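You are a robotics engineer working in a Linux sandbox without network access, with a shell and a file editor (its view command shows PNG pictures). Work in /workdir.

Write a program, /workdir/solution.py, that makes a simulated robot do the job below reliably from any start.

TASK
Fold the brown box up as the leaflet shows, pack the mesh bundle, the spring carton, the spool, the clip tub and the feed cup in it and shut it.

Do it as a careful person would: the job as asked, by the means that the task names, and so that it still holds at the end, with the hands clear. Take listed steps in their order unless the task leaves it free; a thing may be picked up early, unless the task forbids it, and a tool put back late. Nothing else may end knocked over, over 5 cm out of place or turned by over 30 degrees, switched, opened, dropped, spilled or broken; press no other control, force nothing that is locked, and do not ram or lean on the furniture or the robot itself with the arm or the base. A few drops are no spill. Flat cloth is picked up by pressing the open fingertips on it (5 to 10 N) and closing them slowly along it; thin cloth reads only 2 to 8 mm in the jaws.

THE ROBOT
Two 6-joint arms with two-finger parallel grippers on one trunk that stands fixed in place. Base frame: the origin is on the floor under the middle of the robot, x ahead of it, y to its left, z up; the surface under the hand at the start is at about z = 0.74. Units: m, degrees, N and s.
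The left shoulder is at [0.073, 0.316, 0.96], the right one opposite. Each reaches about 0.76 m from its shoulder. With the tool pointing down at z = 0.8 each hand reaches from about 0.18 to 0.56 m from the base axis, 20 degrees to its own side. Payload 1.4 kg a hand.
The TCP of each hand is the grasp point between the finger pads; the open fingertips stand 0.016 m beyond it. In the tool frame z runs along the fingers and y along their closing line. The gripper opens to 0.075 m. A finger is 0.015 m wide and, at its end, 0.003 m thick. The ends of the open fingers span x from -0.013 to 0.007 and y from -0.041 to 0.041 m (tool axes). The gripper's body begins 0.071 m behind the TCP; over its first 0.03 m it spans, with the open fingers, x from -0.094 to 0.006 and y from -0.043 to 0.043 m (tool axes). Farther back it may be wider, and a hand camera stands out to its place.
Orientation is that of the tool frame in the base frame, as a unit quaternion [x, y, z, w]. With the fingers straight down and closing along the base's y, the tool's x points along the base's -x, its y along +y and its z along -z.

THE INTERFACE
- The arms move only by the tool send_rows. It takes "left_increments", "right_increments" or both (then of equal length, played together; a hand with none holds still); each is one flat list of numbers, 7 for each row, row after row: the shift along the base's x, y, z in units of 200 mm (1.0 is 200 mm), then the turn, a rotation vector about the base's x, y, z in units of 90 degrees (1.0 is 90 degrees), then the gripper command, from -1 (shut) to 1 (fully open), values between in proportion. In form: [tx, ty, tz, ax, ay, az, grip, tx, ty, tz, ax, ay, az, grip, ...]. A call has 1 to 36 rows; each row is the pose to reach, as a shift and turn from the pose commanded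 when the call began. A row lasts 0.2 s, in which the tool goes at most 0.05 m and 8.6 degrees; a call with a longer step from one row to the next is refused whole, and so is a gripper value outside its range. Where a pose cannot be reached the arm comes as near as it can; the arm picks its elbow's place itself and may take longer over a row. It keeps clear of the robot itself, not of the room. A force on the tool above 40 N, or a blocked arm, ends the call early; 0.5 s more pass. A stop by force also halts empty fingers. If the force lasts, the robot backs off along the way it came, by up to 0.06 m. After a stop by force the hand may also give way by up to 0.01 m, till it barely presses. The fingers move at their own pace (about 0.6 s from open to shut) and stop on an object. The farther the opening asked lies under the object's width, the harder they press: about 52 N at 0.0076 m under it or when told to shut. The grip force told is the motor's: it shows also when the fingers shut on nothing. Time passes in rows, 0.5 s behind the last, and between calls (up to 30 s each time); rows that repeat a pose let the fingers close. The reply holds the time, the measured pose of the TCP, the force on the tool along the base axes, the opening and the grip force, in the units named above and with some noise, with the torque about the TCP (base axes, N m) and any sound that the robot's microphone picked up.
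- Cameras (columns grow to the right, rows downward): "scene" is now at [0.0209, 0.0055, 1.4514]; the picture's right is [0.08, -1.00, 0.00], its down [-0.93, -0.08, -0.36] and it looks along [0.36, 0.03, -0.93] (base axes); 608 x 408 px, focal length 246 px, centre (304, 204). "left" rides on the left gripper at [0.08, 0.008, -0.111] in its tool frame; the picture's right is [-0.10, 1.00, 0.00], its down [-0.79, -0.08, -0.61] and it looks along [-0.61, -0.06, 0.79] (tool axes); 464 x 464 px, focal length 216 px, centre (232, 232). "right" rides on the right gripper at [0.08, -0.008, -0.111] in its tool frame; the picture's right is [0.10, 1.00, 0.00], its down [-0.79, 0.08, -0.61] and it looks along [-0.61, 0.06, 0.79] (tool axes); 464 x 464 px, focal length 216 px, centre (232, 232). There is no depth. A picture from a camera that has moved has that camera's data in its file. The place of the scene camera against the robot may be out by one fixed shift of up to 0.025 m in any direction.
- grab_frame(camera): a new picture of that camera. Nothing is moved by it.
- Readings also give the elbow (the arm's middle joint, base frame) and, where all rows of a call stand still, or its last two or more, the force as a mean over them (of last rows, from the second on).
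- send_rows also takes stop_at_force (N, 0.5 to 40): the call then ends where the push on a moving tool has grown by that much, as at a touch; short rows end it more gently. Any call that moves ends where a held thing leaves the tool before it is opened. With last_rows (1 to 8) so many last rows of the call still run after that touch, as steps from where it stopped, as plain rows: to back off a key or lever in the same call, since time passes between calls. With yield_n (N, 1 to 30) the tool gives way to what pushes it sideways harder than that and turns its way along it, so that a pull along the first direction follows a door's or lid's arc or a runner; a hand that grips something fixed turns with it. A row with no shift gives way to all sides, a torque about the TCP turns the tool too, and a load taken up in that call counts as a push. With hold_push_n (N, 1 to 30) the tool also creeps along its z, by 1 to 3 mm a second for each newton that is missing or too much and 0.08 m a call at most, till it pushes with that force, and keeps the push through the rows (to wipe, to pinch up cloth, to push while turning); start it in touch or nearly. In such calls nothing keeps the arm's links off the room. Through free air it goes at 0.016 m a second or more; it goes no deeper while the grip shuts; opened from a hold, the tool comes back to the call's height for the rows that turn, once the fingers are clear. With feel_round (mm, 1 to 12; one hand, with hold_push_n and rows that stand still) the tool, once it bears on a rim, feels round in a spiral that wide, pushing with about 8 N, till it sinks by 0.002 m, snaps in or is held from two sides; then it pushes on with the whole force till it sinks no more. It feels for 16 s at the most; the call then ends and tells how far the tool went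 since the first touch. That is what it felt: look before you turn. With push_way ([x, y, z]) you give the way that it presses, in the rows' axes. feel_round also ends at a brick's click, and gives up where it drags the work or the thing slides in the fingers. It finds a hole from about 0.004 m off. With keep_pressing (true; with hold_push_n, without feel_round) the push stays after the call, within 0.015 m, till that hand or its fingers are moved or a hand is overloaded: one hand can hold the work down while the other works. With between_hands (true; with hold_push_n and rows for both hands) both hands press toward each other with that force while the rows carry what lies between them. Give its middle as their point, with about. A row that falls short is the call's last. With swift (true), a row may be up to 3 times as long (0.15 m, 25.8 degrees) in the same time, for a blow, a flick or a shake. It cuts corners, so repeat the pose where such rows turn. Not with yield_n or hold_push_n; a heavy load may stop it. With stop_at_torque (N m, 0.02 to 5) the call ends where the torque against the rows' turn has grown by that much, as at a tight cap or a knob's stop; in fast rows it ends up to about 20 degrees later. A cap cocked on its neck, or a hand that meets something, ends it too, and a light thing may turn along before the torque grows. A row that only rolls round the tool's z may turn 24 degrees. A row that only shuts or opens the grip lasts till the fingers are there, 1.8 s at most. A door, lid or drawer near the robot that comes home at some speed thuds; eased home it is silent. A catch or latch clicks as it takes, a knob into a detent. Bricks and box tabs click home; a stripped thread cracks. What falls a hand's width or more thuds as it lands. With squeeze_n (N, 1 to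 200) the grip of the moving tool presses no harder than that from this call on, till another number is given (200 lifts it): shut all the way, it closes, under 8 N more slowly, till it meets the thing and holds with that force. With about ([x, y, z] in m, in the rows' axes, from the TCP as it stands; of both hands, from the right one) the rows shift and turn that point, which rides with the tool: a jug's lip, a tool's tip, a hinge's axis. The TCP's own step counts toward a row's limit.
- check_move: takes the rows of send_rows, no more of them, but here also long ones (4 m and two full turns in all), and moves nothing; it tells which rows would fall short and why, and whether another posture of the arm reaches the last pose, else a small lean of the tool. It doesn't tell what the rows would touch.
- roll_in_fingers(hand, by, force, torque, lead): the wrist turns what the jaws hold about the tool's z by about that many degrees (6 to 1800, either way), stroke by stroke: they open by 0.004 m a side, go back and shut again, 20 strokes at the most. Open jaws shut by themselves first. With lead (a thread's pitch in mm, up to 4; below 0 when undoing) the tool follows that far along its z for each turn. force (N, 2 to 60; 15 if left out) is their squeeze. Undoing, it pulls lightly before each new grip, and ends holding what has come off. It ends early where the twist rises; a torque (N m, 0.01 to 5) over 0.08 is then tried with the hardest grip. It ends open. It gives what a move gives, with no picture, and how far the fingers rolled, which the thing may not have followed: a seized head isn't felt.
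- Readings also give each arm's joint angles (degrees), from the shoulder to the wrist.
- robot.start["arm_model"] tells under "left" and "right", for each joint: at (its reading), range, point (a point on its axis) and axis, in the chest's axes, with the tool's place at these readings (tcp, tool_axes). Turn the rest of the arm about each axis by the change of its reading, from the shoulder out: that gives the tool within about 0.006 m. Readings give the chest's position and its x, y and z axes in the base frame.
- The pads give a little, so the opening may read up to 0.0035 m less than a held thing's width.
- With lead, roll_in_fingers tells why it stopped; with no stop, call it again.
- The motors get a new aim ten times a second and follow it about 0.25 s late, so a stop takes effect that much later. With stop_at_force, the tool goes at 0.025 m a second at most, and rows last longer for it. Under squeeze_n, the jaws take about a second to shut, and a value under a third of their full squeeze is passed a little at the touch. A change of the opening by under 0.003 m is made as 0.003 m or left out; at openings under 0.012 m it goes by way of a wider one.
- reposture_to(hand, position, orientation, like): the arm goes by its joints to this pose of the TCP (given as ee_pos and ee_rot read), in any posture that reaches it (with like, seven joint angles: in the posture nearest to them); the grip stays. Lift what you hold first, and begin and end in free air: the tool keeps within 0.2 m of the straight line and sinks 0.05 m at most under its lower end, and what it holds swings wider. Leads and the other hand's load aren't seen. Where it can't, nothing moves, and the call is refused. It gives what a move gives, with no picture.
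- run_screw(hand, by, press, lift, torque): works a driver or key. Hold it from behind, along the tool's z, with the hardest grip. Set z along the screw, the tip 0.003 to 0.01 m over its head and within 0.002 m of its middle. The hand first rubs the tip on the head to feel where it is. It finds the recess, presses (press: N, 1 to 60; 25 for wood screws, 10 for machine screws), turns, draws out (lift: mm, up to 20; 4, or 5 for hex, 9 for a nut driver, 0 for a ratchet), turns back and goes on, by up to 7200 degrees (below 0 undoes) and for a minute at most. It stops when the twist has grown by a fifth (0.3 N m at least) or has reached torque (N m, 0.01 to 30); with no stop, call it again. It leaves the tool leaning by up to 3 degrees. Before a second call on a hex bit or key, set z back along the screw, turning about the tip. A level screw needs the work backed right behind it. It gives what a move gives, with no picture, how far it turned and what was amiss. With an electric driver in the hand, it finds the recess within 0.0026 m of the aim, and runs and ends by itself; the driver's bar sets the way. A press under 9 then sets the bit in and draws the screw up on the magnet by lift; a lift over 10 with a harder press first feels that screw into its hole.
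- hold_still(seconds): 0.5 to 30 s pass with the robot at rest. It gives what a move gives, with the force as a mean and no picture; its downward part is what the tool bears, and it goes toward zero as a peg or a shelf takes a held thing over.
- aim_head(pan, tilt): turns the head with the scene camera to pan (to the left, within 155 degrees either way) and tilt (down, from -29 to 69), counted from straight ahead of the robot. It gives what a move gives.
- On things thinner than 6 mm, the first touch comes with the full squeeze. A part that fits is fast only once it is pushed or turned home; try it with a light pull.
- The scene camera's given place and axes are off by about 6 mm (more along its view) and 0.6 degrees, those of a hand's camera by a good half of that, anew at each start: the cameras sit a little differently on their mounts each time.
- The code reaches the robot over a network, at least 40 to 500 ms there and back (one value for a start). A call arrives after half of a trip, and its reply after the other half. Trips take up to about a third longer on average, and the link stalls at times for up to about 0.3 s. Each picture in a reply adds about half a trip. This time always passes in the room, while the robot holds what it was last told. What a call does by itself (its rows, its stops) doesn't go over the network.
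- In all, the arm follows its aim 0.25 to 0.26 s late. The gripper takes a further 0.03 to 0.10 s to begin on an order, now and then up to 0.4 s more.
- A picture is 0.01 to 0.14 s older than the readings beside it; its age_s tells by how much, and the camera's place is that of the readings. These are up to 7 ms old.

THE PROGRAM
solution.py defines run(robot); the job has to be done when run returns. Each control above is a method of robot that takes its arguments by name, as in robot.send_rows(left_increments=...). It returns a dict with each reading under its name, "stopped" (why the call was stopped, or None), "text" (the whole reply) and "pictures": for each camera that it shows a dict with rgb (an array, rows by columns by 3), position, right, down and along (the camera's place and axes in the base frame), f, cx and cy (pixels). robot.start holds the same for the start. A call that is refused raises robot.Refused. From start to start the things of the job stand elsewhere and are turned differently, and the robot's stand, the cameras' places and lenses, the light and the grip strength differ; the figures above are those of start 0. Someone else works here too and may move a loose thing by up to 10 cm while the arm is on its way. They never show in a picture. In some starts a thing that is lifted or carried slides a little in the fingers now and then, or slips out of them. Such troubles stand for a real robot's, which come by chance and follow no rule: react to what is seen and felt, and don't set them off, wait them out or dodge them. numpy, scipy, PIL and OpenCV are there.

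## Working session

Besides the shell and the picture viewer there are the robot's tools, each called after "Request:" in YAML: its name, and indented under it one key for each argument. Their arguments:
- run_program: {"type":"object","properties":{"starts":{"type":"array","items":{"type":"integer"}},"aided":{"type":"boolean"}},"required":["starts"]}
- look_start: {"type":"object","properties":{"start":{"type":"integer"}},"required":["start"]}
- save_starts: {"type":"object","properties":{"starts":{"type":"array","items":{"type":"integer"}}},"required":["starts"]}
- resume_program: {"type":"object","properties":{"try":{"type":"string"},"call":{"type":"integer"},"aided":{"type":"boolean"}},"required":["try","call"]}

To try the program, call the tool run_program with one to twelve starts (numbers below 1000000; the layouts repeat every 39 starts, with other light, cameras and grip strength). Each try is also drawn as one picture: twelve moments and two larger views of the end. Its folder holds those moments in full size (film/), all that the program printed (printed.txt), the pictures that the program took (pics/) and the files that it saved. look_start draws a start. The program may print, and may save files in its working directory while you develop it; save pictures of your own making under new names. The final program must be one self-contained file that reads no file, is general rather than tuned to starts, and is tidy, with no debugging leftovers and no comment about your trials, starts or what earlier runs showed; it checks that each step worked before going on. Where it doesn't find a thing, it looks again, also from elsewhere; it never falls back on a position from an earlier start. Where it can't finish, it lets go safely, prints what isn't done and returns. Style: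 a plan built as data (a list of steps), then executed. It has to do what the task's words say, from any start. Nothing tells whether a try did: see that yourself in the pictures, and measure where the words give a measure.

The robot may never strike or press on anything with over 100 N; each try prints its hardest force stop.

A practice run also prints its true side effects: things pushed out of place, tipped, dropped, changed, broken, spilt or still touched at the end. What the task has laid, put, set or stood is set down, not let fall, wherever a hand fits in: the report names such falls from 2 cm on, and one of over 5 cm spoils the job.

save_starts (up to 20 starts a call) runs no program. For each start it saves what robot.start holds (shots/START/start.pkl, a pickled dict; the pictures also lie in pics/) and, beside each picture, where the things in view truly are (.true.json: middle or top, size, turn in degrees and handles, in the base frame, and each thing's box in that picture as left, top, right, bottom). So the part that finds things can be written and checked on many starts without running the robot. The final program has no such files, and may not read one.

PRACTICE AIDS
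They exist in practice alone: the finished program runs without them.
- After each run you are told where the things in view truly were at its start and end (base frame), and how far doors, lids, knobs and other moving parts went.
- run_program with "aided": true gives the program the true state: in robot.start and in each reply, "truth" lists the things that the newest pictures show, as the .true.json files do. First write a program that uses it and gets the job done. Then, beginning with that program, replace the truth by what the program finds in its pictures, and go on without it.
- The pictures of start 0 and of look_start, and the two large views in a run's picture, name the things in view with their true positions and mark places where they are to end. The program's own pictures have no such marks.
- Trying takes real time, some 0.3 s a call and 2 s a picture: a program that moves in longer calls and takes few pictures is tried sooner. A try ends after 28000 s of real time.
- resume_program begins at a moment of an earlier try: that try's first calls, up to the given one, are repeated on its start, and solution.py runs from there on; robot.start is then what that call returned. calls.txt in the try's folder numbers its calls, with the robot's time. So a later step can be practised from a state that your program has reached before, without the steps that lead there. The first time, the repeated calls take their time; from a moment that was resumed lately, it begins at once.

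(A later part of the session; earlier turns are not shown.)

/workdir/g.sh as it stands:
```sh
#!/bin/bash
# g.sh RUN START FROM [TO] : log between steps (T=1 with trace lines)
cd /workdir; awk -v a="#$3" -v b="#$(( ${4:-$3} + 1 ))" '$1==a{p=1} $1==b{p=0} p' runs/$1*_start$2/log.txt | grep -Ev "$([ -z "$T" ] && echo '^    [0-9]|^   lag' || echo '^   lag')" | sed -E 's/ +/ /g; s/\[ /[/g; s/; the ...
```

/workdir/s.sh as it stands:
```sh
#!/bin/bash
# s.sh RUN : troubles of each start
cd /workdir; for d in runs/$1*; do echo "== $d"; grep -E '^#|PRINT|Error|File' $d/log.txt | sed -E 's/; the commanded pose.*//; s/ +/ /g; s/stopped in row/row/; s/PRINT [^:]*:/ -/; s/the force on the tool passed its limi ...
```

```bash
cd /workdir && ./s.sh 123
```

```text
== runs/123_start13
#9 square the blank @63 t130
  - the box does not follow
#23 fold the near lid wing @767 t1599
  - the near lid wing stands at 0 degrees
#end @1237 t2668 pics 136
== runs/123_start21
#end @973 t1871 pics 113
== runs/123_start36
#19 roll the inner wall over and lock its tabs @475 t912
  - row 2 (left hand): the held thing left the tool
#end @1081 t2031 pics 126
== runs/123_start4
#7 get the clip tub out of the way @48 t92
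  - the clip tub slipped out
#8 get the feed cup out of the way @79 t146
  - the feed cup slipped out
#25 raise the back wall @801 t1536
  - the back wall stays down
  - the back wall stays down
  - the back wall stays down
  - the back wall stays down
  - raise the back wall; bring the box between the hands; pack the spring carton; pack the mesh bundle; pack t
#end @894 t1783 pics 111
== runs/123_start6
#26 bring the box between the hands @790 t1547
  - row 35 (left hand):  49 N 
  - row 35 (left hand):  50 N 
  - row 33 (left hand): the arm was blocked (hand on something outside)
  - row 33 (left hand): the arm was blocked (hand on something outside)
  - bring the box between the hands; pack the spring carton; pack the mesh bundle; pack the clip tub; pack the
#end @818 t1629 pics 95
== runs/123_start7
#19 roll the inner wall over and lock its tabs @496 t996
  - row 1 (right hand): the held thing left the tool
#25 raise the back wall @797 t1578
  - the back wall stays down
  - the back wall stays down
  - the back wall stays down
  - the back wall stays down
  - raise the back wall; bring the box between the hands; pack the spring carton; pack the mesh bundle; pack t
#end @887 t1825 pics 105
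23:15
```

```bash
cd /workdir && T=1 ./g.sh 123 7 25 | head -24; echo; T=1 ./g.sh 123 6 25 | sed -n '7,22p'; echo;  T=1 ./g.sh 123 6 26 | head -14; grep table runs/123*/log.txt | awk 'NR%3==0'
```

```text
#25 raise the back wall @797 t1578
 798 l [-168.9 485.9 313.9] [-166.2 410.9 314 ] g 75.1 0 0 F [1 -1 0]
 799 r [-37.8 -30.4 11.9] [37.3 -30.5 11.9] g 75.1 0 0 F [0 0 2]
 800 r [-41 -32.1 2.4] [33.8 -32 1.8] g 74.8 0 0 F [-3 -2 24]
 801 H23 l [-0.6 346.7 36.8] [-0.8 294.5 66 ] g 59.8 0 -29 F [0 -1 2]
 802 l 155 0.63 (389 -89 -2) e[-7 -5 -1.6]
 803 H22 l [-1 329 37.7] [-1.1 303.2 52.8] g 29.9 0 -30 F [0 0 2] WT=78
 804 H22 l [-1.7 311.5 5 ] [-1.7 285.7 20.2] g 29.9 0 -31 F [0 1 2]
 805 H23 l [-2 300.7 10.8] [-2 298.9 11.8] g 2.0 51 -30 F [1 1 1] FL=60
 806 H22 l [-1.5 239.7 150.1] [-1.5 237.7 149.7] g 2.0 51 10 F [-3 2 -3] FL=56 L=13
 807 H23 l [-1.6 291.2 66.1] [-1.6 289.2 66.6] g 2.0 51 -15 F [3 -1 0] FL=59 L=2
 808 H22 l [-2.8 304.3 61.2] [-2.7 275.1 69.2] g 30.3 0 -15 F [-1 -1 1] L=-0
 809 H23 l [0.6 317.4 122.4] [0.5 288.2 130.6] g 30.3 0 -16 F [0 -1 -1]
 810 H24 l [-164.5 463.9 316 ] [-163.4 433.7 315.9] g 30.3 0 0 F [1 -2 2]
 811 s 371 0.96 (393 -92 -1) e[-4 -8 -1.4] BW=7/9
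 812 H23 l [3.7 304.9 12.3] g 0.0 38 -61 F [-5 -2 3] FL=34 L=-4
 813 H23 l [0.1 269.7 7 ] g 0.0 38 -60 F [3 3 -1]
 814 H22 l [-1.8 66.4 182.1] g 0.0 38 -48 F [-4 2 0] BW=5
 815 H23 l [2.2 307.5 65.3] g 0.0 37 -53 F [-3 -2 1] FL=47
 816 H22 l [-164.5 452 316.4] g 0.0 38 0 F [2 0 2]
 817 s 374 0.97 (393 -92 -1) e[-4 -8 -1.1] BW=2/5 RBE=87/92
 818 r [-41 -63.2 82.8] [34.1 -64.2 82.2] g 75.1 0 0 F [1 -1 -2]
 PRINT raise the back wall: the back wall stays down
 819 r [-149.9 -239.4 314.9] [-148.1 -314.5 315.2] g 75.1 0 0 F [1 1 -2]

 774 l 166 0.78 (391 -96 2) e[-0 12 1.6] LBE=97/91
 775 H25 l [-1.7 327.9 42.7] [-1.6 300.7 55.5] g 30.0 0 -25 F [1 0 1]
 776 H26 l [-1.4 311.7 7 ] [-1.4 284.6 19.8] g 30.0 0 -25 F [0 1 1]
 777 H25 l [-2.7 299.3 11 ] [-2.7 297.5 11.8] g 2.0 51 -25 F [-1 1 2] FL=64
 778 H25 l [-0.9 238.3 150.4] [-0.9 236.3 149.8] g 2.0 51 15 F [-3 3 -2] FL=60 L=13
 779 H25 l [-2.1 289.5 67 ] [-2.1 287.5 67.3] g 2.0 51 -10 F [-5 1 0] FL=63 L=2
 780 H25 l [-1.6 303.2 64.2] [-1.5 273.7 69.5] g 30.0 0 -10 F [0 -1 1] L=-0
 781 H24 l [-1.8 311 124 ] [-1.9 281.5 129.7] g 30.0 0 -11 F [-2 0 -2] BW=9
 782 H25 l [-136.9 479.6 315.7] [-138 449.6 315.7] g 30.0 0 0 F [2 0 1]
 783 s 383 0.98 (395 -99 2) e[4 10 1.9] BW=8/9 LBE=95/91
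 784 H25 l [0.3 307.3 6.9] g 0.0 38 -60 F [-2 0 2]
 785 H25 l [-1.8 269.8 4 ] g 0.0 38 -60 F [3 1 -2]
 786 H25 l [-0.6 68.8 181 ] g 0.0 38 -48 F [-4 3 0] L=11
 787 H24 l [0.2 307.8 69.4] g 0.0 38 -53 F [-3 -2 1] L=-0
 788 H25 l [-140.5 468.9 314.7] g 0.0 39 0 F [2 0 1] BW=34
 789 s 397 0.94 (397 -98 2) e[5 10 1.8] BW=33/34 LBE=95/91

#26 bring the box between the hands @790 t1547
 791 r [-164.6 -223.6 315.4] [-167.4 -298.4 315.9] g 74.9 0 0 F [1 1 -1]
 ! 792 ['row 35 (left hand): 49 N ', [4, 0]] 
 792 l [-38.2 64.7 3.3] [-40.7 -10.1 3.7] g 74.9 0 0 F [-1 1 4]
 PRINT bring the box between the hands: row 35 (left hand): the force on the tool passed its limit at 49 N (the readings are from after the stop)
 793 l [-37.7 64.3 3.6] [-40.4 -10.6 3.8] g 74.9 0 0 F [1 0 4]
 794 l [-41.1 66.8 54.5] [-44 -8.1 53.8] g 74.9 0 0 F [-7 8 -1]
 795 l [-9 32.7 146.5] [-12.5 -40.7 161.2] g 74.9 0 -11 F [5 -7 0]
 797 l [-140.7 503.9 315.5] [-143.5 429.1 315.5] g 74.9 0 0 F [0 0 3]
 798 s 455 0.88 (397 -97 2) e[6 11 2.0] BW=33 L=1/-0 FL=73/63 RLW=98/91 LLW=79/85
 ! 799 ['row 35 (left hand): 50 N ', [5, 0]] 
 799 B390,-107,0.2 l [-37.5 64.9 3.4] [-39.7 -9.9 3.6] g 74.9 0 0 F [3 -1 5]
 PRINT bring the box between the hands: row 35 (left hand): the force on the tool passed its limit at 50 N (the readings are from after the stop)
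 800 l [-36.7 64.3 3.6] [-38.9 -10.6 3.8] g 74.9 0 0 F [4 -1 4]
runs/123_start13/log.txt:  table 202 48 [ 562  117 -132  288] 390
runs/123_start21/log.txt:  table 202 -8 [ 569  -13 -308  116] 390
runs/123_start36/log.txt:  table 254 -48 [ 633  143 -252  172] 390
runs/123_start4/log.txt:  table 202 -64 [ 537  107 -380   44] 370
runs/123_start6/log.txt:  table 254 12 [ 649  -31 -164  256] 390
runs/123_start7/log.txt:  table 206 40 [ 601   31 -168  252] 390
```

```bash
cd /workdir; wc -l src/*; cat src/00_head.py src/05_box.py src/10_rig.py
```

```text
   212 src/00_head.py
    66 src/05_box.py
   270 src/10_rig.py
   241 src/20_see.py
   102 src/25_things.py
   209 src/30_moves.py
   235 src/35_handle.py
   168 src/40_fold.py
    36 src/45_ears.py
   170 src/50_front.py
   133 src/60_lid.py
    60 src/70_plan.py
   105 src/dev.py
  2007 total
"""Fold the mailer box, pack five things in it and shut it."""
import contextlib
import re

import cv2
import numpy as np
from scipy.spatial.transform import Rotation

TABLE = 0.74
HALF_TABLE = 0.6        # from the table's middle to the wall at either end
MM = 0.001
X, Y, Z = np.eye(3)
HANDS = ('left', 'right')
SIDE = {'left': 1, 'right': -1}
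OTHER = {'left': 'right', 'right': 'left'}


class Failed(Exception):
    """An attempt at a step went wrong."""


# ---------------------------------------------------------------- geometry

def unit(v):
    v = np.asarray(v, float)
    return v / np.linalg.norm(v)


def turn(vec):
    return cv2.Rodrigues(np.asarray(vec, float))[0]


def rot(axis, degrees):
    return turn(unit(axis) * np.radians(degrees))


def rotvec(R):
    return Rotation.from_matrix(R).as_rotvec()


def pose(p=(0, 0, 0), R=np.eye(3)):
    T = np.eye(4)
    T[:3, :3], T[:3, 3] = R, p
    return T


def inv(T):
    return pose(-T[:3, :3].T @ T[:3, 3], T[:3, :3].T)


def apply(T, points):
    return np.asarray(points, float) @ T[:3, :3].T + T[:3, 3]


def axes(z, x):
    """The rotation with this z axis and its x axis as near to x as can be."""
    z = unit(z)
    x = unit(np.asarray(x, float) - z * (z @ x))
    return np.column_stack([x, np.cross(z, x), z])


def about(point, axis, degrees):
    R = rot(axis, degrees)
    return pose(np.asarray(point) - R @ point, R)


def nudged(T, twist):
    """T shifted by twist[:3] and turned about its own origin by twist[3:]."""
    return pose(T[:3, 3] + twist[:3], turn(twist[3:]) @ T[:3, :3])


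def shifted(T, shift):
    return pose(T[:3, 3] + shift, T[:3, :3])


def twist_to(A, B):
    return np.r_[B[:3, 3] - A[:3, 3], rotvec(B[:3, :3] @ A[:3, :3].T)]


def cross(a, b):
    return np.stack([a[..., 1] * b[..., 2] - a[..., 2] * b[..., 1],
                     a[..., 2] * b[..., 0] - a[..., 0] * b[..., 2],
                     a[..., 0] * b[..., 1] - a[..., 1] * b[..., 0]], -1)


def polar(degrees):
    return np.array([np.cos(np.radians(degrees)), np.sin(np.radians(degrees))])


def bearing(v):
    return np.degrees(np.arctan2(v[1], v[0]))


def slopes(function, at):
    here = function(at)
    return np.array([(function(at + 1e-5 * e) - here) / 1e-5 for e in np.eye(len(at))]).T


DOWN = axes(-Z, -X)


# ---------------------------------------------------------------- the arms

JOINTS = [0, 1, 3, 4, 5, 6]
FRICTION = np.array([0.24, 0.65, 0.55, 0.38, 0.42, 0.35])   # degrees that a joint trails its aim
PLAY = np.array([0.18, 0.05, 0.04, 0.05, 0.07, 0.04])       # degrees of backlash, each way
STIFFNESS = np.array([80, 80, 80, 10, 10, 10])              # N m a radian
TIP = np.array([0.002, 0, 0.0155])                          # the end of the shut fingers, tool frame
SAG = np.array([0.0, 0.07, 0.05, 0.55, 0.35, 0.0])          # degrees for each N m of weight
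HAND_BALLS = MM * np.array([                                # the hand as balls: x, y, z, radius
    (0, 30, 0, 16), (0, -30, 0, 16), (-14, 36, -28, 24), (-14, -36, -28, 24), (-35, 38, -58, 30), (-35, -38, -58, 30),
    (-72, 25, -78, 34), (-72, -25, -78, 34), (-18, 25, -84, 34), (-18, -25, -84, 34), (-44, 0, -125, 40),
    (-44, 0, -166, 42), (25, 0, -135, 22), (82, 0, -118, 34)])


class Arm:
    """Kinematics of one arm; angles in degrees."""

    def __init__(self, start, hand):
        model = start['arm_model'][hand]
        chest = pose(start['chest position'], np.array(start['chest axes']).T)
        self.side, self.zero = SIDE[hand], np.array(model['at'])[JOINTS]
        self.low, self.high = np.array(model['range'])[JOINTS].T
        self.points = apply(chest, np.array(model['point'])[JOINTS])
        self.axes = np.array([chest[:3, :3] @ unit(model['axis'][j]) for j in JOINTS])
        tool = Rotation.from_matrix(np.array(model['tool_axes']).T).as_matrix()
        self.tool = chest @ pose(model['tcp'], tool)

    def chain(self, q):
        """The tool's pose, and a point on and the direction of each joint's axis."""
        R, t = np.eye(3), np.zeros(3)
        points, dirs = np.empty((6, 3)), np.empty((6, 3))
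        for j, angle in enumerate(np.radians(q - self.zero)):
            points[j], dirs[j] = R @ self.points[j] + t, R @ self.axes[j]
            Q = turn(dirs[j] * angle)
            R, t = Q @ R, Q @ (t - points[j]) + points[j]
        return pose(t, R) @ self.tool, points, dirs

    def fk(self, q):
        return self.chain(q)[0]

    def jacobian(self, q, point=(0, 0, 0)):
        T, points, dirs = self.chain(q)
        return np.vstack([cross(dirs, apply(T, point) - points).T, dirs.T])

    def strain(self, q, wrench):
        """How far the aim must lie beyond q for the fingertips to put this force and torque on things."""
        return np.degrees(self.jacobian(q, TIP).T @ wrench / STIFFNESS) if np.any(wrench) else 0

    def ik(self, goal, q, rounds=30):
        """Joint angles near q for this pose, and how far they miss it (m)."""
        weight = np.array([1, 1, 1, 0.15, 0.15, 0.15])
        for _ in range(rounds):
            T, points, dirs = self.chain(q)
            miss = weight * np.r_[goal[:3, 3] - T[:3, 3], cv2.Rodrigues(goal[:3, :3] @ T[:3, :3].T)[0].ravel()]
            if miss @ miss < 1e-9:
                break
            J = weight[:, None] * np.vstack([cross(dirs, T[:3, 3] - points).T, dirs.T])
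            step = np.degrees(np.linalg.solve(J.T @ J + 2e-5 * np.eye(6), J.T @ miss))
            q = np.clip(q + step * min(1, 25 / (abs(step).max() + 1e-9)), self.low, self.high)
        return q, np.linalg.norm(miss)

    def posture(self, T):
        """Joint angles for a pose or an array of poses, and the degrees left to the nearest joint limit
        or to a straight elbow (below 0: out of reach)."""
        x, z = T[..., :3, 0], T[..., :3, 2]
        wrist = T[..., :3, 3] - 0.044 * x - 0.1662 * z - self.points[0]
        swing = np.arctan2(wrist[..., 1], wrist[..., 0])
        ahead = np.stack([np.cos(swing), np.sin(swing), 0 * swing], -1)
        pitch = np.arctan2(-z[..., 2], (z * ahead).sum(-1))
        yaw = np.arcsin(np.clip(cross(ahead, z)[..., 2], -1, 1))
        under = -np.sin(pitch)[..., None] * ahead - np.cos(pitch)[..., None] * Z
        roll = np.arctan2((cross(under, x) * z).sum(-1), (under * x).sum(-1))
        out = np.hypot(wrist[..., 0], wrist[..., 1]) - 0.02 - 0.0741 * np.cos(pitch)
        up = wrist[..., 2] - 0.0409 + 0.0741 * np.sin(pitch)
        upper, fore, span = 0.264, 0.2523, np.hypot(out, up)
        bend = np.arccos(np.clip((span ** 2 - upper ** 2 - fore ** 2) / (2 * upper * fore), -1, 1))
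        shoulder = np.arctan2(out, up) - np.arctan2(fore * np.sin(bend), upper + fore * np.cos(bend))
        elbow = bend + np.radians(13.8)
        q = np.degrees(np.stack([-self.side * swing, shoulder, elbow, pitch - shoulder - elbow + np.pi / 2,
                                 np.pi / 2 + self.side * yaw, -self.side * roll], -1))
        room = np.minimum(q - self.low, self.high - q).min(-1)
        return q, np.minimum(room, np.degrees(bend) - 15 - 1000 * np.maximum(0, span - upper - fore))

    def room(self, path):
        """The least room to the joint limits along a path."""
        return self.posture(np.array(path))[1].min(-1)

    def balls(self, T):
        """The hand and the arm as balls (x, y, z, radius) for a pose or an array of poses."""
        q = np.radians(self.posture(T)[0])
        ahead = np.stack([np.cos(q[..., 0]), -self.side * np.sin(q[..., 0]), 0 * q[..., 0]], -1)
        shoulder = self.points[0] + 0.02 * ahead + 0.0409 * Z
        elbow = shoulder + 0.264 * (np.sin(q[..., 1:2]) * ahead + np.cos(q[..., 1:2]) * Z)
        pitch = q[..., 1:4].sum(-1, keepdims=True) - np.pi / 2
        hand = np.swapaxes(T[..., :3, :3] @ HAND_BALLS[:, :3].T + T[..., :3, 3:], -1, -2)
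        knuckle = hand[..., 11, :] - 0.0741 * (np.cos(pitch) * ahead - np.sin(pitch) * Z)
        motor = hand[..., 11, :] + 0.065 * (np.sin(pitch) * ahead + np.cos(pitch) * Z)
        links = np.stack([motor] + [a + t * (b - a) for a, b in ((shoulder, elbow), (elbow, knuckle)) for t in np.linspace(0.2, 1, 5)], -2)
        radii = np.r_[HAND_BALLS[:, 3], 0.043, [0.05] * 4, 0.07, 0.06, [0.045] * 4]
        middles = np.concatenate([hand, links], -2)
        return np.concatenate([middles, np.broadcast_to(radii[:, None], middles.shape[:-1] + (1,))], -1)

    def sag(self, q):
        """How far the joints give under the arm's weight."""
        T, points, dirs = self.chain(q)
        places = np.array([(points[1] + points[2]) / 2, (points[2] + points[3]) / 2, (points[3] + points[4]) / 2,
                           points[5], apply(T, [-0.028, 0, -0.1])])
        masses = np.array([1.2, 1.0, 0.45, 0.4, 0.78])
        borne = np.arange(1, 6)[None] >= np.arange(6)[:, None]
        levers = cross(places[None] - points[:, None], -9.81 * Z) * (borne * masses)[..., None]
        return SAG * (levers.sum(1) * dirs).sum(1)


# ---------------------------------------------------------------- the box

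CARD = 0.003


class Panel:
    """A piece of the blank. Millimetres on the flat blank: x to its right, y toward the lid."""

    def __init__(self, parent, crease, out, corners):
        self.parent = parent
        self.crease, self.out = np.r_[np.multiply(crease, MM), CARD / 2], np.r_[out, 0.0]
        self.axis = np.cross(self.out, Z)
        self.corners = np.array(corners) * MM
        self.length = ((self.corners - self.crease[:2]) @ self.out[:2]).max()


def both_ways(half):
    return half + [(-x, y) for x, y in half[::-1]]


PANELS = {
    'base': Panel(None, (0, 0), (1, 0), both_ways([(91.5, -86.7), (91.5, 86.7)])),
    'front wall': Panel('base', (0, -86.7), (0, -1), both_ways([(92, -129.6), (92, -86.7)])),
    'wall top': Panel('front wall', (0, -129.6), (0, -1), both_ways([(89, -136.2), (89, -129.6)])),
    'inner wall': Panel('wall top', (0, -136.2), (0, -1), both_ways([(86.2, -176.6), (89, -136.2)])),
    'back wall': Panel('base', (0, 86.7), (0, 1), both_ways([(92, 86.7), (92, 129.7)])),
    'lid': Panel('back wall', (0, 129.7), (0, 1), both_ways([(87, 129.7), (87, 286.3), (82, 292.7)])),
    'lid flap': Panel('lid', (0, 292.7), (0, 1), both_ways([(82, 292.7), (70.5, 327.4)]))}
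for end, sign in (('right', 1), ('left', -1)):
    for name, parent, crease, out, corners in (
            ('side', 'base', (91.5, 0), (1, 0), [(91.5, -83.4), (134.7, -83.4), (134.7, 83.4), (91.5, 83.4)]),
            ('front ear', end + ' side', (114, -83.4), (0, -1),
             [(94.7, -138.2), (122.8, -138.2), (133, -118.1), (133, -83.4), (94.7, -83.4)]),
            ('back ear', end + ' side', (114, 83.4), (0, 1),
             [(94.7, 83.4), (133, 83.4), (133, 114.4), (122.8, 134.6), (94.7, 134.6)]),
            ('lid wing', 'lid', (87, 215), (1, 0),
             [(87, 136), (98, 139.9), (107.8, 150), (114.9, 160.9), (122, 175), (122, 272.7), (87, 286.3)])):
        PANELS[end + ' ' + name] = Panel(parent, np.multiply(crease, (sign, 1)), np.multiply(out, (sign, 1)),
                                         [(sign * x, y) for x, y in corners[::sign]])
NAMES = list(PANELS)
HINGE = {name: 32 + k for k, name in enumerate(NAMES) if k}      # where the estimate keeps each fold's angle
FOLDS = slice(33, 32 + len(NAMES))
CARRIES = np.eye(len(NAMES), dtype=bool)                         # [a, b]: panel b turns with panel a
for k, name in enumerate(NAMES[1:], 1):
    CARRIES[:, k] |= CARRIES[:, NAMES.index(PANELS[name].parent)]


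def panel_frames(folds):
    """For each panel, the motion that takes it from the flat blank to its place in the box's frame."""
    frames = [np.eye(4)]
    for name, fold in zip(NAMES[1:], folds):
        panel = PANELS[name]
        R = turn(panel.axis * fold)
        frames.append(frames[NAMES.index(panel.parent)] @ pose(panel.crease - R @ panel.crease, R))
    return np.array(frames)


def panel_corners(folds):
    return [apply(F, np.c_[panel.corners, np.full(len(panel.corners), CARD / 2)])
            for F, panel in zip(panel_frames(folds), PANELS.values())]


def flat_pose(place):
    return pose([place[0], place[1], TABLE], turn(place[2] * Z))


# ---------------------------------------------------------------- calibration and motion

OFFSET = {'left': slice(0, 6), 'right': slice(12, 18)}      # joint offsets, radians
MOUNT = {'left': slice(6, 12), 'right': slice(18, 24), 'scene': slice(24, 30)}
BOX = slice(30, 33)                                         # x, y, yaw
SLACK = np.array([0.125, 0.38])                              # farther from its aim than this, an arm counts as blocked


def wrench(push):
    """Forces, filled up with zero torques where they have none."""
    push = np.asarray(push, float)
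    return push if push.shape[-1] == 6 else np.concatenate([push, 0 * push], -1)


def plate_room(T):
    """How far the robot, by its own reckoning, finds the hand's body from its plate; for a pose or an array of poses."""
    body = T[..., :3, :] @ np.array([(x, y, z, 1) for x in (-0.094, 0.006) for y in (-0.06, 0.06) for z in (-0.071, -0.12)]).T
    return body[..., 0, :].min(-1) + np.maximum(0, body[..., 2, :].min(-1) - 0.9) - 0.171


class Rig:
    """The robot, with a running estimate of its own errors and of the box's place."""

    def __init__(self, robot):
        self.robot = robot
        self.arm = {h: Arm(robot.start, h) for h in HANDS}
        self.state = np.zeros(33 + len(HINGE))
        arm = [0.012] * 3 + [0.035] * 3 + [0.003] * 3 + [0.006] * 3
        self.cov = np.diag(np.square(arm + arm + [0.015] * 3 + [0.012] * 3 + [1, 1, 1] + [0.001] * len(HINGE)))
        self.q, self.play, self.read = {}, {h: np.zeros(6) for h in HANDS}, {}
        self.edge, self.middle, self.leaflet = 0.2, 0.0, np.array([1.0, 0, 0, 0])
        self.white, self.places, self.clicks, self.caution = {}, {}, 0, 0.015
        self.worked, self.fixed = set(), set()
        self.take(robot.start)
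        self.aim = dict(self.read)
        self.lead = {h: np.zeros(6) for h in HANDS}
        self.goal = {h: self.tool(h) for h in HANDS}
        self.grip = {h: 0.075 for h in HANDS}
        self.push = {h: np.zeros(6) for h in HANDS}
        self.adrift = set(HANDS)

    def take(self, reply):
        """Note the readings of a reply."""
        self.reply = {name: value for name, value in reply.items() if name not in ('pictures', 'truth')}
        self.clicks += sum(line.count('click') for line in reply.get('text', '').split('\n') if line.startswith('heard'))
        for h in HANDS:
            self.read[h] = pose(reply[h + '_ee_pos'], Rotation.from_quat(reply[h + '_ee_rot']).as_matrix())
            q = self.arm[h].ik(self.read[h], np.array(reply[h + '_joint angles'])[JOINTS], 4)[0]
            self.play[h] = np.clip(self.play[h] - (q - self.q.get(h, q)), -PLAY, PLAY)
            self.q[h] = q
        return reply

    def error(self, h, q, state=None):
        """True joint angles minus read ones, backlash apart."""
        return np.degrees((self.state if state is None else state)[OFFSET[h]]) + self.arm[h].sag(q)

    def tool(self, h, state=None):
        """Where the tool truly is."""
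        return self.arm[h].fk(self.q[h] + self.play[h] + self.error(h, self.q[h], state))

    def force(self, h):
        return np.array(self.reply[h + '_ft_force'])

    def width(self, h):
        return self.reply[h + '_grip_width']

    def box(self, state=None):
        return flat_pose((self.state if state is None else state)[BOX])

    def angle(self, name):
        return np.degrees(self.state[HINGE[name]])

    def expect(self, angles):
        for name, angle in angles.items():
            self.state[HINGE[name]] = np.radians(angle)

    def fix(self, angles):
        """Take these folds as known from now on."""
        self.expect(angles)
        self.fixed |= set(angles)
        for index in map(HINGE.get, angles):
            self.cov[index] = self.cov[:, index] = 0
            self.cov[index, index] = 1e-4

    def doubt(self, part, spread):
        """Allow for a change in this part of the estimate."""
        index = np.arange(len(self.state))[part]
        self.cov[index, index] += np.square(spread)

    def camera(self, shot, state=None):
        """Where a picture was truly taken from."""
        state = self.state if state is None else state
        mount = nudged(np.eye(4), state[MOUNT[shot.name]])
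        if shot.name == 'scene':
            return shot.given @ mount
        arm = self.arm[shot.name]
        true = arm.fk(shot.q + shot.play + self.error(shot.name, shot.q, state))
        return true @ inv(arm.fk(shot.q)) @ shot.given @ mount

    def look(self, name):
        return Shot(self, name, self.robot.grab_frame(camera=name)['pictures'][name])

    def send(self, aims, grips, loose=False, **options):
        """Play lists of aims (poses as the robot reads them), 36 rows a call. A stop is a failure, unless it is
        only the other hand's or, with loose, the robot's finding that something has left the fingers."""
        aims, grips, stops = {h: list(aims[h]) for h in aims}, {h: list(grips[h]) for h in aims}, 0
        while any(aims.values()):
            self.fill_in(aims, grips)
            rows = {h + '_increments': [float(v) for T, grip in zip(aims[h][:36], grips[h]) for v in np.r_[
                twist_to(self.aim[h], T) / np.repeat([0.2, np.pi / 2], 3), np.clip(grip / 0.0375 - 1, -1, 1)]] for h in aims}
            reply = self.take(self.robot.send_rows(**rows, **options))
            stopped = reply['stopped'] or next((words for words in ('out of reach', 'leant on something') if words in reply['text']), None)
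            self.caution += 0.012 * ('leant on something' in reply['text'])
            row = re.search(r'row (\d+)', stopped or '')
            done = int(row.group(1)) if row else min(36, *map(len, aims.values()))
            for h in aims:
                self.aim[h], self.grip[h] = aims[h][done - 1], grips[h][done - 1]
                aims[h], grips[h] = aims[h][done:], grips[h][done:]
            if stopped:
                stops += 1
                harmless = loose if 'left the tool' in stopped else ' hand)' in stopped and not any(h + ' hand)' in stopped for h in aims)
                for h, back in self.after_stop(stopped, aims, harmless and stops < 8).items():
                    if h in aims:
                        aims[h], grips[h] = back + aims[h], [self.grip[h] + 0.003 * (stops > 1)] * len(back) + grips[h]
                    else:
                        self.send({h: back}, {h: [self.grip[h]] * len(back)})

    def after_stop(self, stopped, moving, carry_on):
        """A stop sets the aims to where the hands are. Tells the ways back to the former aims."""
        ways, self.adrift = {}, set(HANDS)
        for h in HANDS:
            if h in moving or h + ' hand)' in stopped or np.linalg.norm(self.force(h)) < 0.5 * np.linalg.norm(self.push[h][:3]):
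                ways[h] = [nudged(self.read[h], k / 6 * twist_to(self.read[h], self.aim[h])) for k in range(1, 7)]
                self.aim[h] = self.read[h]
                if not carry_on:
                    self.goal[h], self.lead[h], self.push[h] = self.tool(h), np.zeros(6), np.zeros(6)
        if not carry_on:
            raise Failed(stopped)
        return ways

    def fill_in(self, aims, grips):
        """Put rows between aims that lie farther apart than a row can go."""
        k = 0
        while k < len(next(iter(aims.values()))):
            before = {h: aims[h][k - 1] if k else self.aim[h] for h in aims}
            moves = {h: twist_to(before[h], aims[h][k]) for h in aims}
            if any(np.linalg.norm(m[:3]) > 0.047 or np.linalg.norm(m[3:]) > 0.138 for m in moves.values()):
                for h in aims:
                    aims[h].insert(k, nudged(before[h], moves[h] / 2))
                    grips[h].insert(k, grips[h][k])
            else:
                k += 1

    def allowed(self, h, q):
        """The aim for these joint angles, kept within what the robot accepts."""
        arm = self.arm[h]
        aim = arm.fk(np.clip(q, arm.low + 1, arm.high - 1))
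        return shifted(aim, max(0, -plate_room(aim)) * X)

    def anchor_aim(self, h):
        """After a stop the robot's aim is not known exactly: set it anew. The hand must be in free air."""
        if h in self.adrift:
            try:
                self.take(self.robot.reposture_to(hand=h, position=list(self.aim[h][:3, 3]), like=self.reply[h + '_joint angles'],
                                                  orientation=list(Rotation.from_matrix(self.aim[h][:3, :3]).as_quat())))
                self.adrift.discard(h)
            except self.robot.Refused:
                pass

    def follow(self, paths, grips=None, pushes=None, step=0.03, rest=1, lead=True, **options):
        """Take each hand through its list of true poses; the lists are played together."""
        paths = {h: [self.goal[h]] + list(path) for h, path in paths.items()}
        grips = {h: np.broadcast_to((grips or {}).get(h, self.grip[h]), len(paths[h]) - 1) for h in paths}
        pushes = {h: np.vstack([self.push[h], np.broadcast_to(wrench((pushes or {}).get(h, np.zeros(3))), (len(paths[h]) - 1, 6))])
                  for h in paths}
        aims, widths = {h: [] for h in paths}, {h: [] for h in paths}
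        q = {h: self.arm[h].ik(self.goal[h], self.q[h])[0] for h in paths}
        for k in range(len(next(iter(grips.values())))):
            moves = {h: twist_to(path[k], path[k + 1]) for h, path in paths.items()}
            count = max(max(np.linalg.norm(m[:3]) / step, np.linalg.norm(m[3:]) / min(0.115, 8 * step),
                            np.linalg.norm((pushes[h][k + 1] - pushes[h][k]) * [1, 1, 1, 5, 5, 5]) / 3) for h, m in moves.items())
            for share in np.linspace(0, 1, max(1, int(np.ceil(count))) + 1)[1:]:
                for h in paths:
                    new = self.arm[h].ik(nudged(paths[h][k], share * moves[h]), q[h])[0]
                    if lead:
                        self.lead[h] = np.clip(self.lead[h] + 3 * (new - q[h]) * FRICTION, -FRICTION - PLAY, FRICTION + PLAY)
                    q[h] = new
                    strain = self.arm[h].strain(new, pushes[h][k] + share * (pushes[h][k + 1] - pushes[h][k]))
                    if np.any(strain):
                        lag = twist_to(self.arm[h].fk(new), self.arm[h].fk(new + strain)).reshape(2, 3)
                        strain /= max(1, *np.linalg.norm(lag, axis=1) / SLACK)
                    aims[h].append(self.allowed(h, new - self.error(h, new) + self.lead[h] + strain))
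                    widths[h].append(grips[h][k])
        for h in paths:
            aims[h] += aims[h][-1:] * rest
            widths[h] += widths[h][-1:] * rest
            self.goal[h], self.push[h] = paths[h][-1], pushes[h][-1]
        self.send(aims, widths, **options)

    def go(self, h, *path, grip=None, push=(0, 0, 0), **options):
        self.follow({h: path}, None if grip is None else {h: grip}, {h: push}, **options)

    def gap(self, h, path, other=None):
        """The least distance between this arm on a path and the other arm."""
        mine = self.arm[h].balls(np.array(path)).reshape(-1, 1, 4)
        its = self.arm[OTHER[h]].balls(self.goal[OTHER[h]] if other is None else other)
        return (np.linalg.norm(mine[..., :3] - its[:, :3], axis=-1) - mine[..., 3] - its[:, 3]).min()

    def clearance(self, h, path):
        """The least distance of the hand on a path from the robot's plate and from the leaflet, and of the arm from the walls."""
        x, y, z, radius = np.moveaxis(self.arm[h].balls(np.array(path)), -1, 0)
        foot, skew, right, left = self.leaflet
        hand = np.arange(x.shape[-1]) <= len(HAND_BALLS)
        plate = np.hypot(np.maximum(0, x - 0.15), np.maximum(0, abs(z - 0.87) - 0.02))
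        leaflet = np.linalg.norm(np.maximum(0, [0.87 * (foot + skew * y - x) + 0.5 * (z - TABLE), right - y, y - left]), axis=0)
        wall = HALF_TABLE - abs(y - self.middle) - self.caution
        return min((np.minimum(plate, leaflet) - radius)[..., hand].min(), (wall - radius).min(), plate_room(np.array(path)).min() - 0.008)

    def ease(self, h, path):
        """How much room a path leaves to joint limits and obstacles: 10 is ample, below 0 too little."""
        return min(10, self.arm[h].room(path), 500 * self.gap(h, path), 3 + 500 * self.clearance(h, path))

    def travel(self, h, T, height=0.1, grip=None, step=0.04):
        """Go up to this height over the table, across, round the other arm if need be, and down to T."""
        def raised(T):
            return shifted(T, max(0, TABLE + height - T[2, 3]) * Z)

        def sweep(A, B):
            first, last = arm.posture(A)[0], arm.posture(B)[0]
            return [raised(arm.fk(q)) for q in np.linspace(first, last, 2 + int(abs(last - first).max() / 5.5))[1:-1]] + [B]

        arm, start, end, ways = self.arm[h], raised(self.goal[h]), raised(T), []
        if h in self.adrift:
            self.go(h, start, rest=0)
            self.anchor_aim(h)
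        for aside in (0, 0.06, 0.12, 0.2):
            stops = [start] + [shifted(A, aside * unit([-0.4, SIDE[h], 0])) for A in (start, end) if aside] + [end]
            way = [start] + [P for A, B in zip(stops, stops[1:]) for P in sweep(A, B)]
            ways.append((min(0.02, self.gap(h, way), 0.015 + self.clearance(h, way)), -aside, way))
        self.go(h, *max(ways, key=lambda w: w[:2])[2], T, grip=grip, step=step, loose=True)

    def force_along(self, h, path, grips, points, most=14, gain=0.9):
        """Take a point of the tool along a path, pushing harder wherever it falls behind."""
        force = self.push[h][:3]
        for T, grip, point in zip(path, np.broadcast_to(grips, len(path)), np.broadcast_to(points, (len(path), 3))):
            push = np.r_[force, np.cross(T[:3, :3] @ (point - TIP), force)]
            self.go(h, T, grip=grip, push=push, step=0.012, rest=0, loose=True)
            J = self.arm[h].jacobian(self.q[h], point)[:3]
            miss = apply(T, point) - apply(self.tool(h), point)
            force = force + gain * np.linalg.solve(J / STIFFNESS @ J.T, miss)
            force *= min(1, most / np.linalg.norm(force))

    def settle(self, h, within=0.001, rounds=3):
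        """Work off what friction has left of the way to the goal."""
        arm = self.arm[h]
        for _ in range(rounds):
            miss = twist_to(self.tool(h), self.goal[h])
            if np.linalg.norm(miss[:3]) < within:
                break
            J = np.radians(arm.jacobian(self.q[h])) * np.array([1, 1, 1, 0.05, 0.05, 0.05])[:, None]
            need = np.linalg.solve(J.T @ J + 1e-7 * np.eye(6), J.T @ (miss * [1, 1, 1, 0.05, 0.05, 0.05]))
            aim = arm.ik(self.aim[h], self.q[h])[0]
            ahead = aim - self.q[h]
            slack = np.where(ahead * need < 0, -ahead + np.sign(need) * 0.6 * FRICTION, 0) * (abs(need) > 0.12)
            aim = aim + np.clip(need, -1.2, 1.2) + slack
            true = arm.ik(self.goal[h], self.q[h])[0]
            self.lead[h] = aim - true + self.error(h, true)
            self.send({h: [self.allowed(h, aim)] * 2}, {h: [self.grip[h]] * 2})
```

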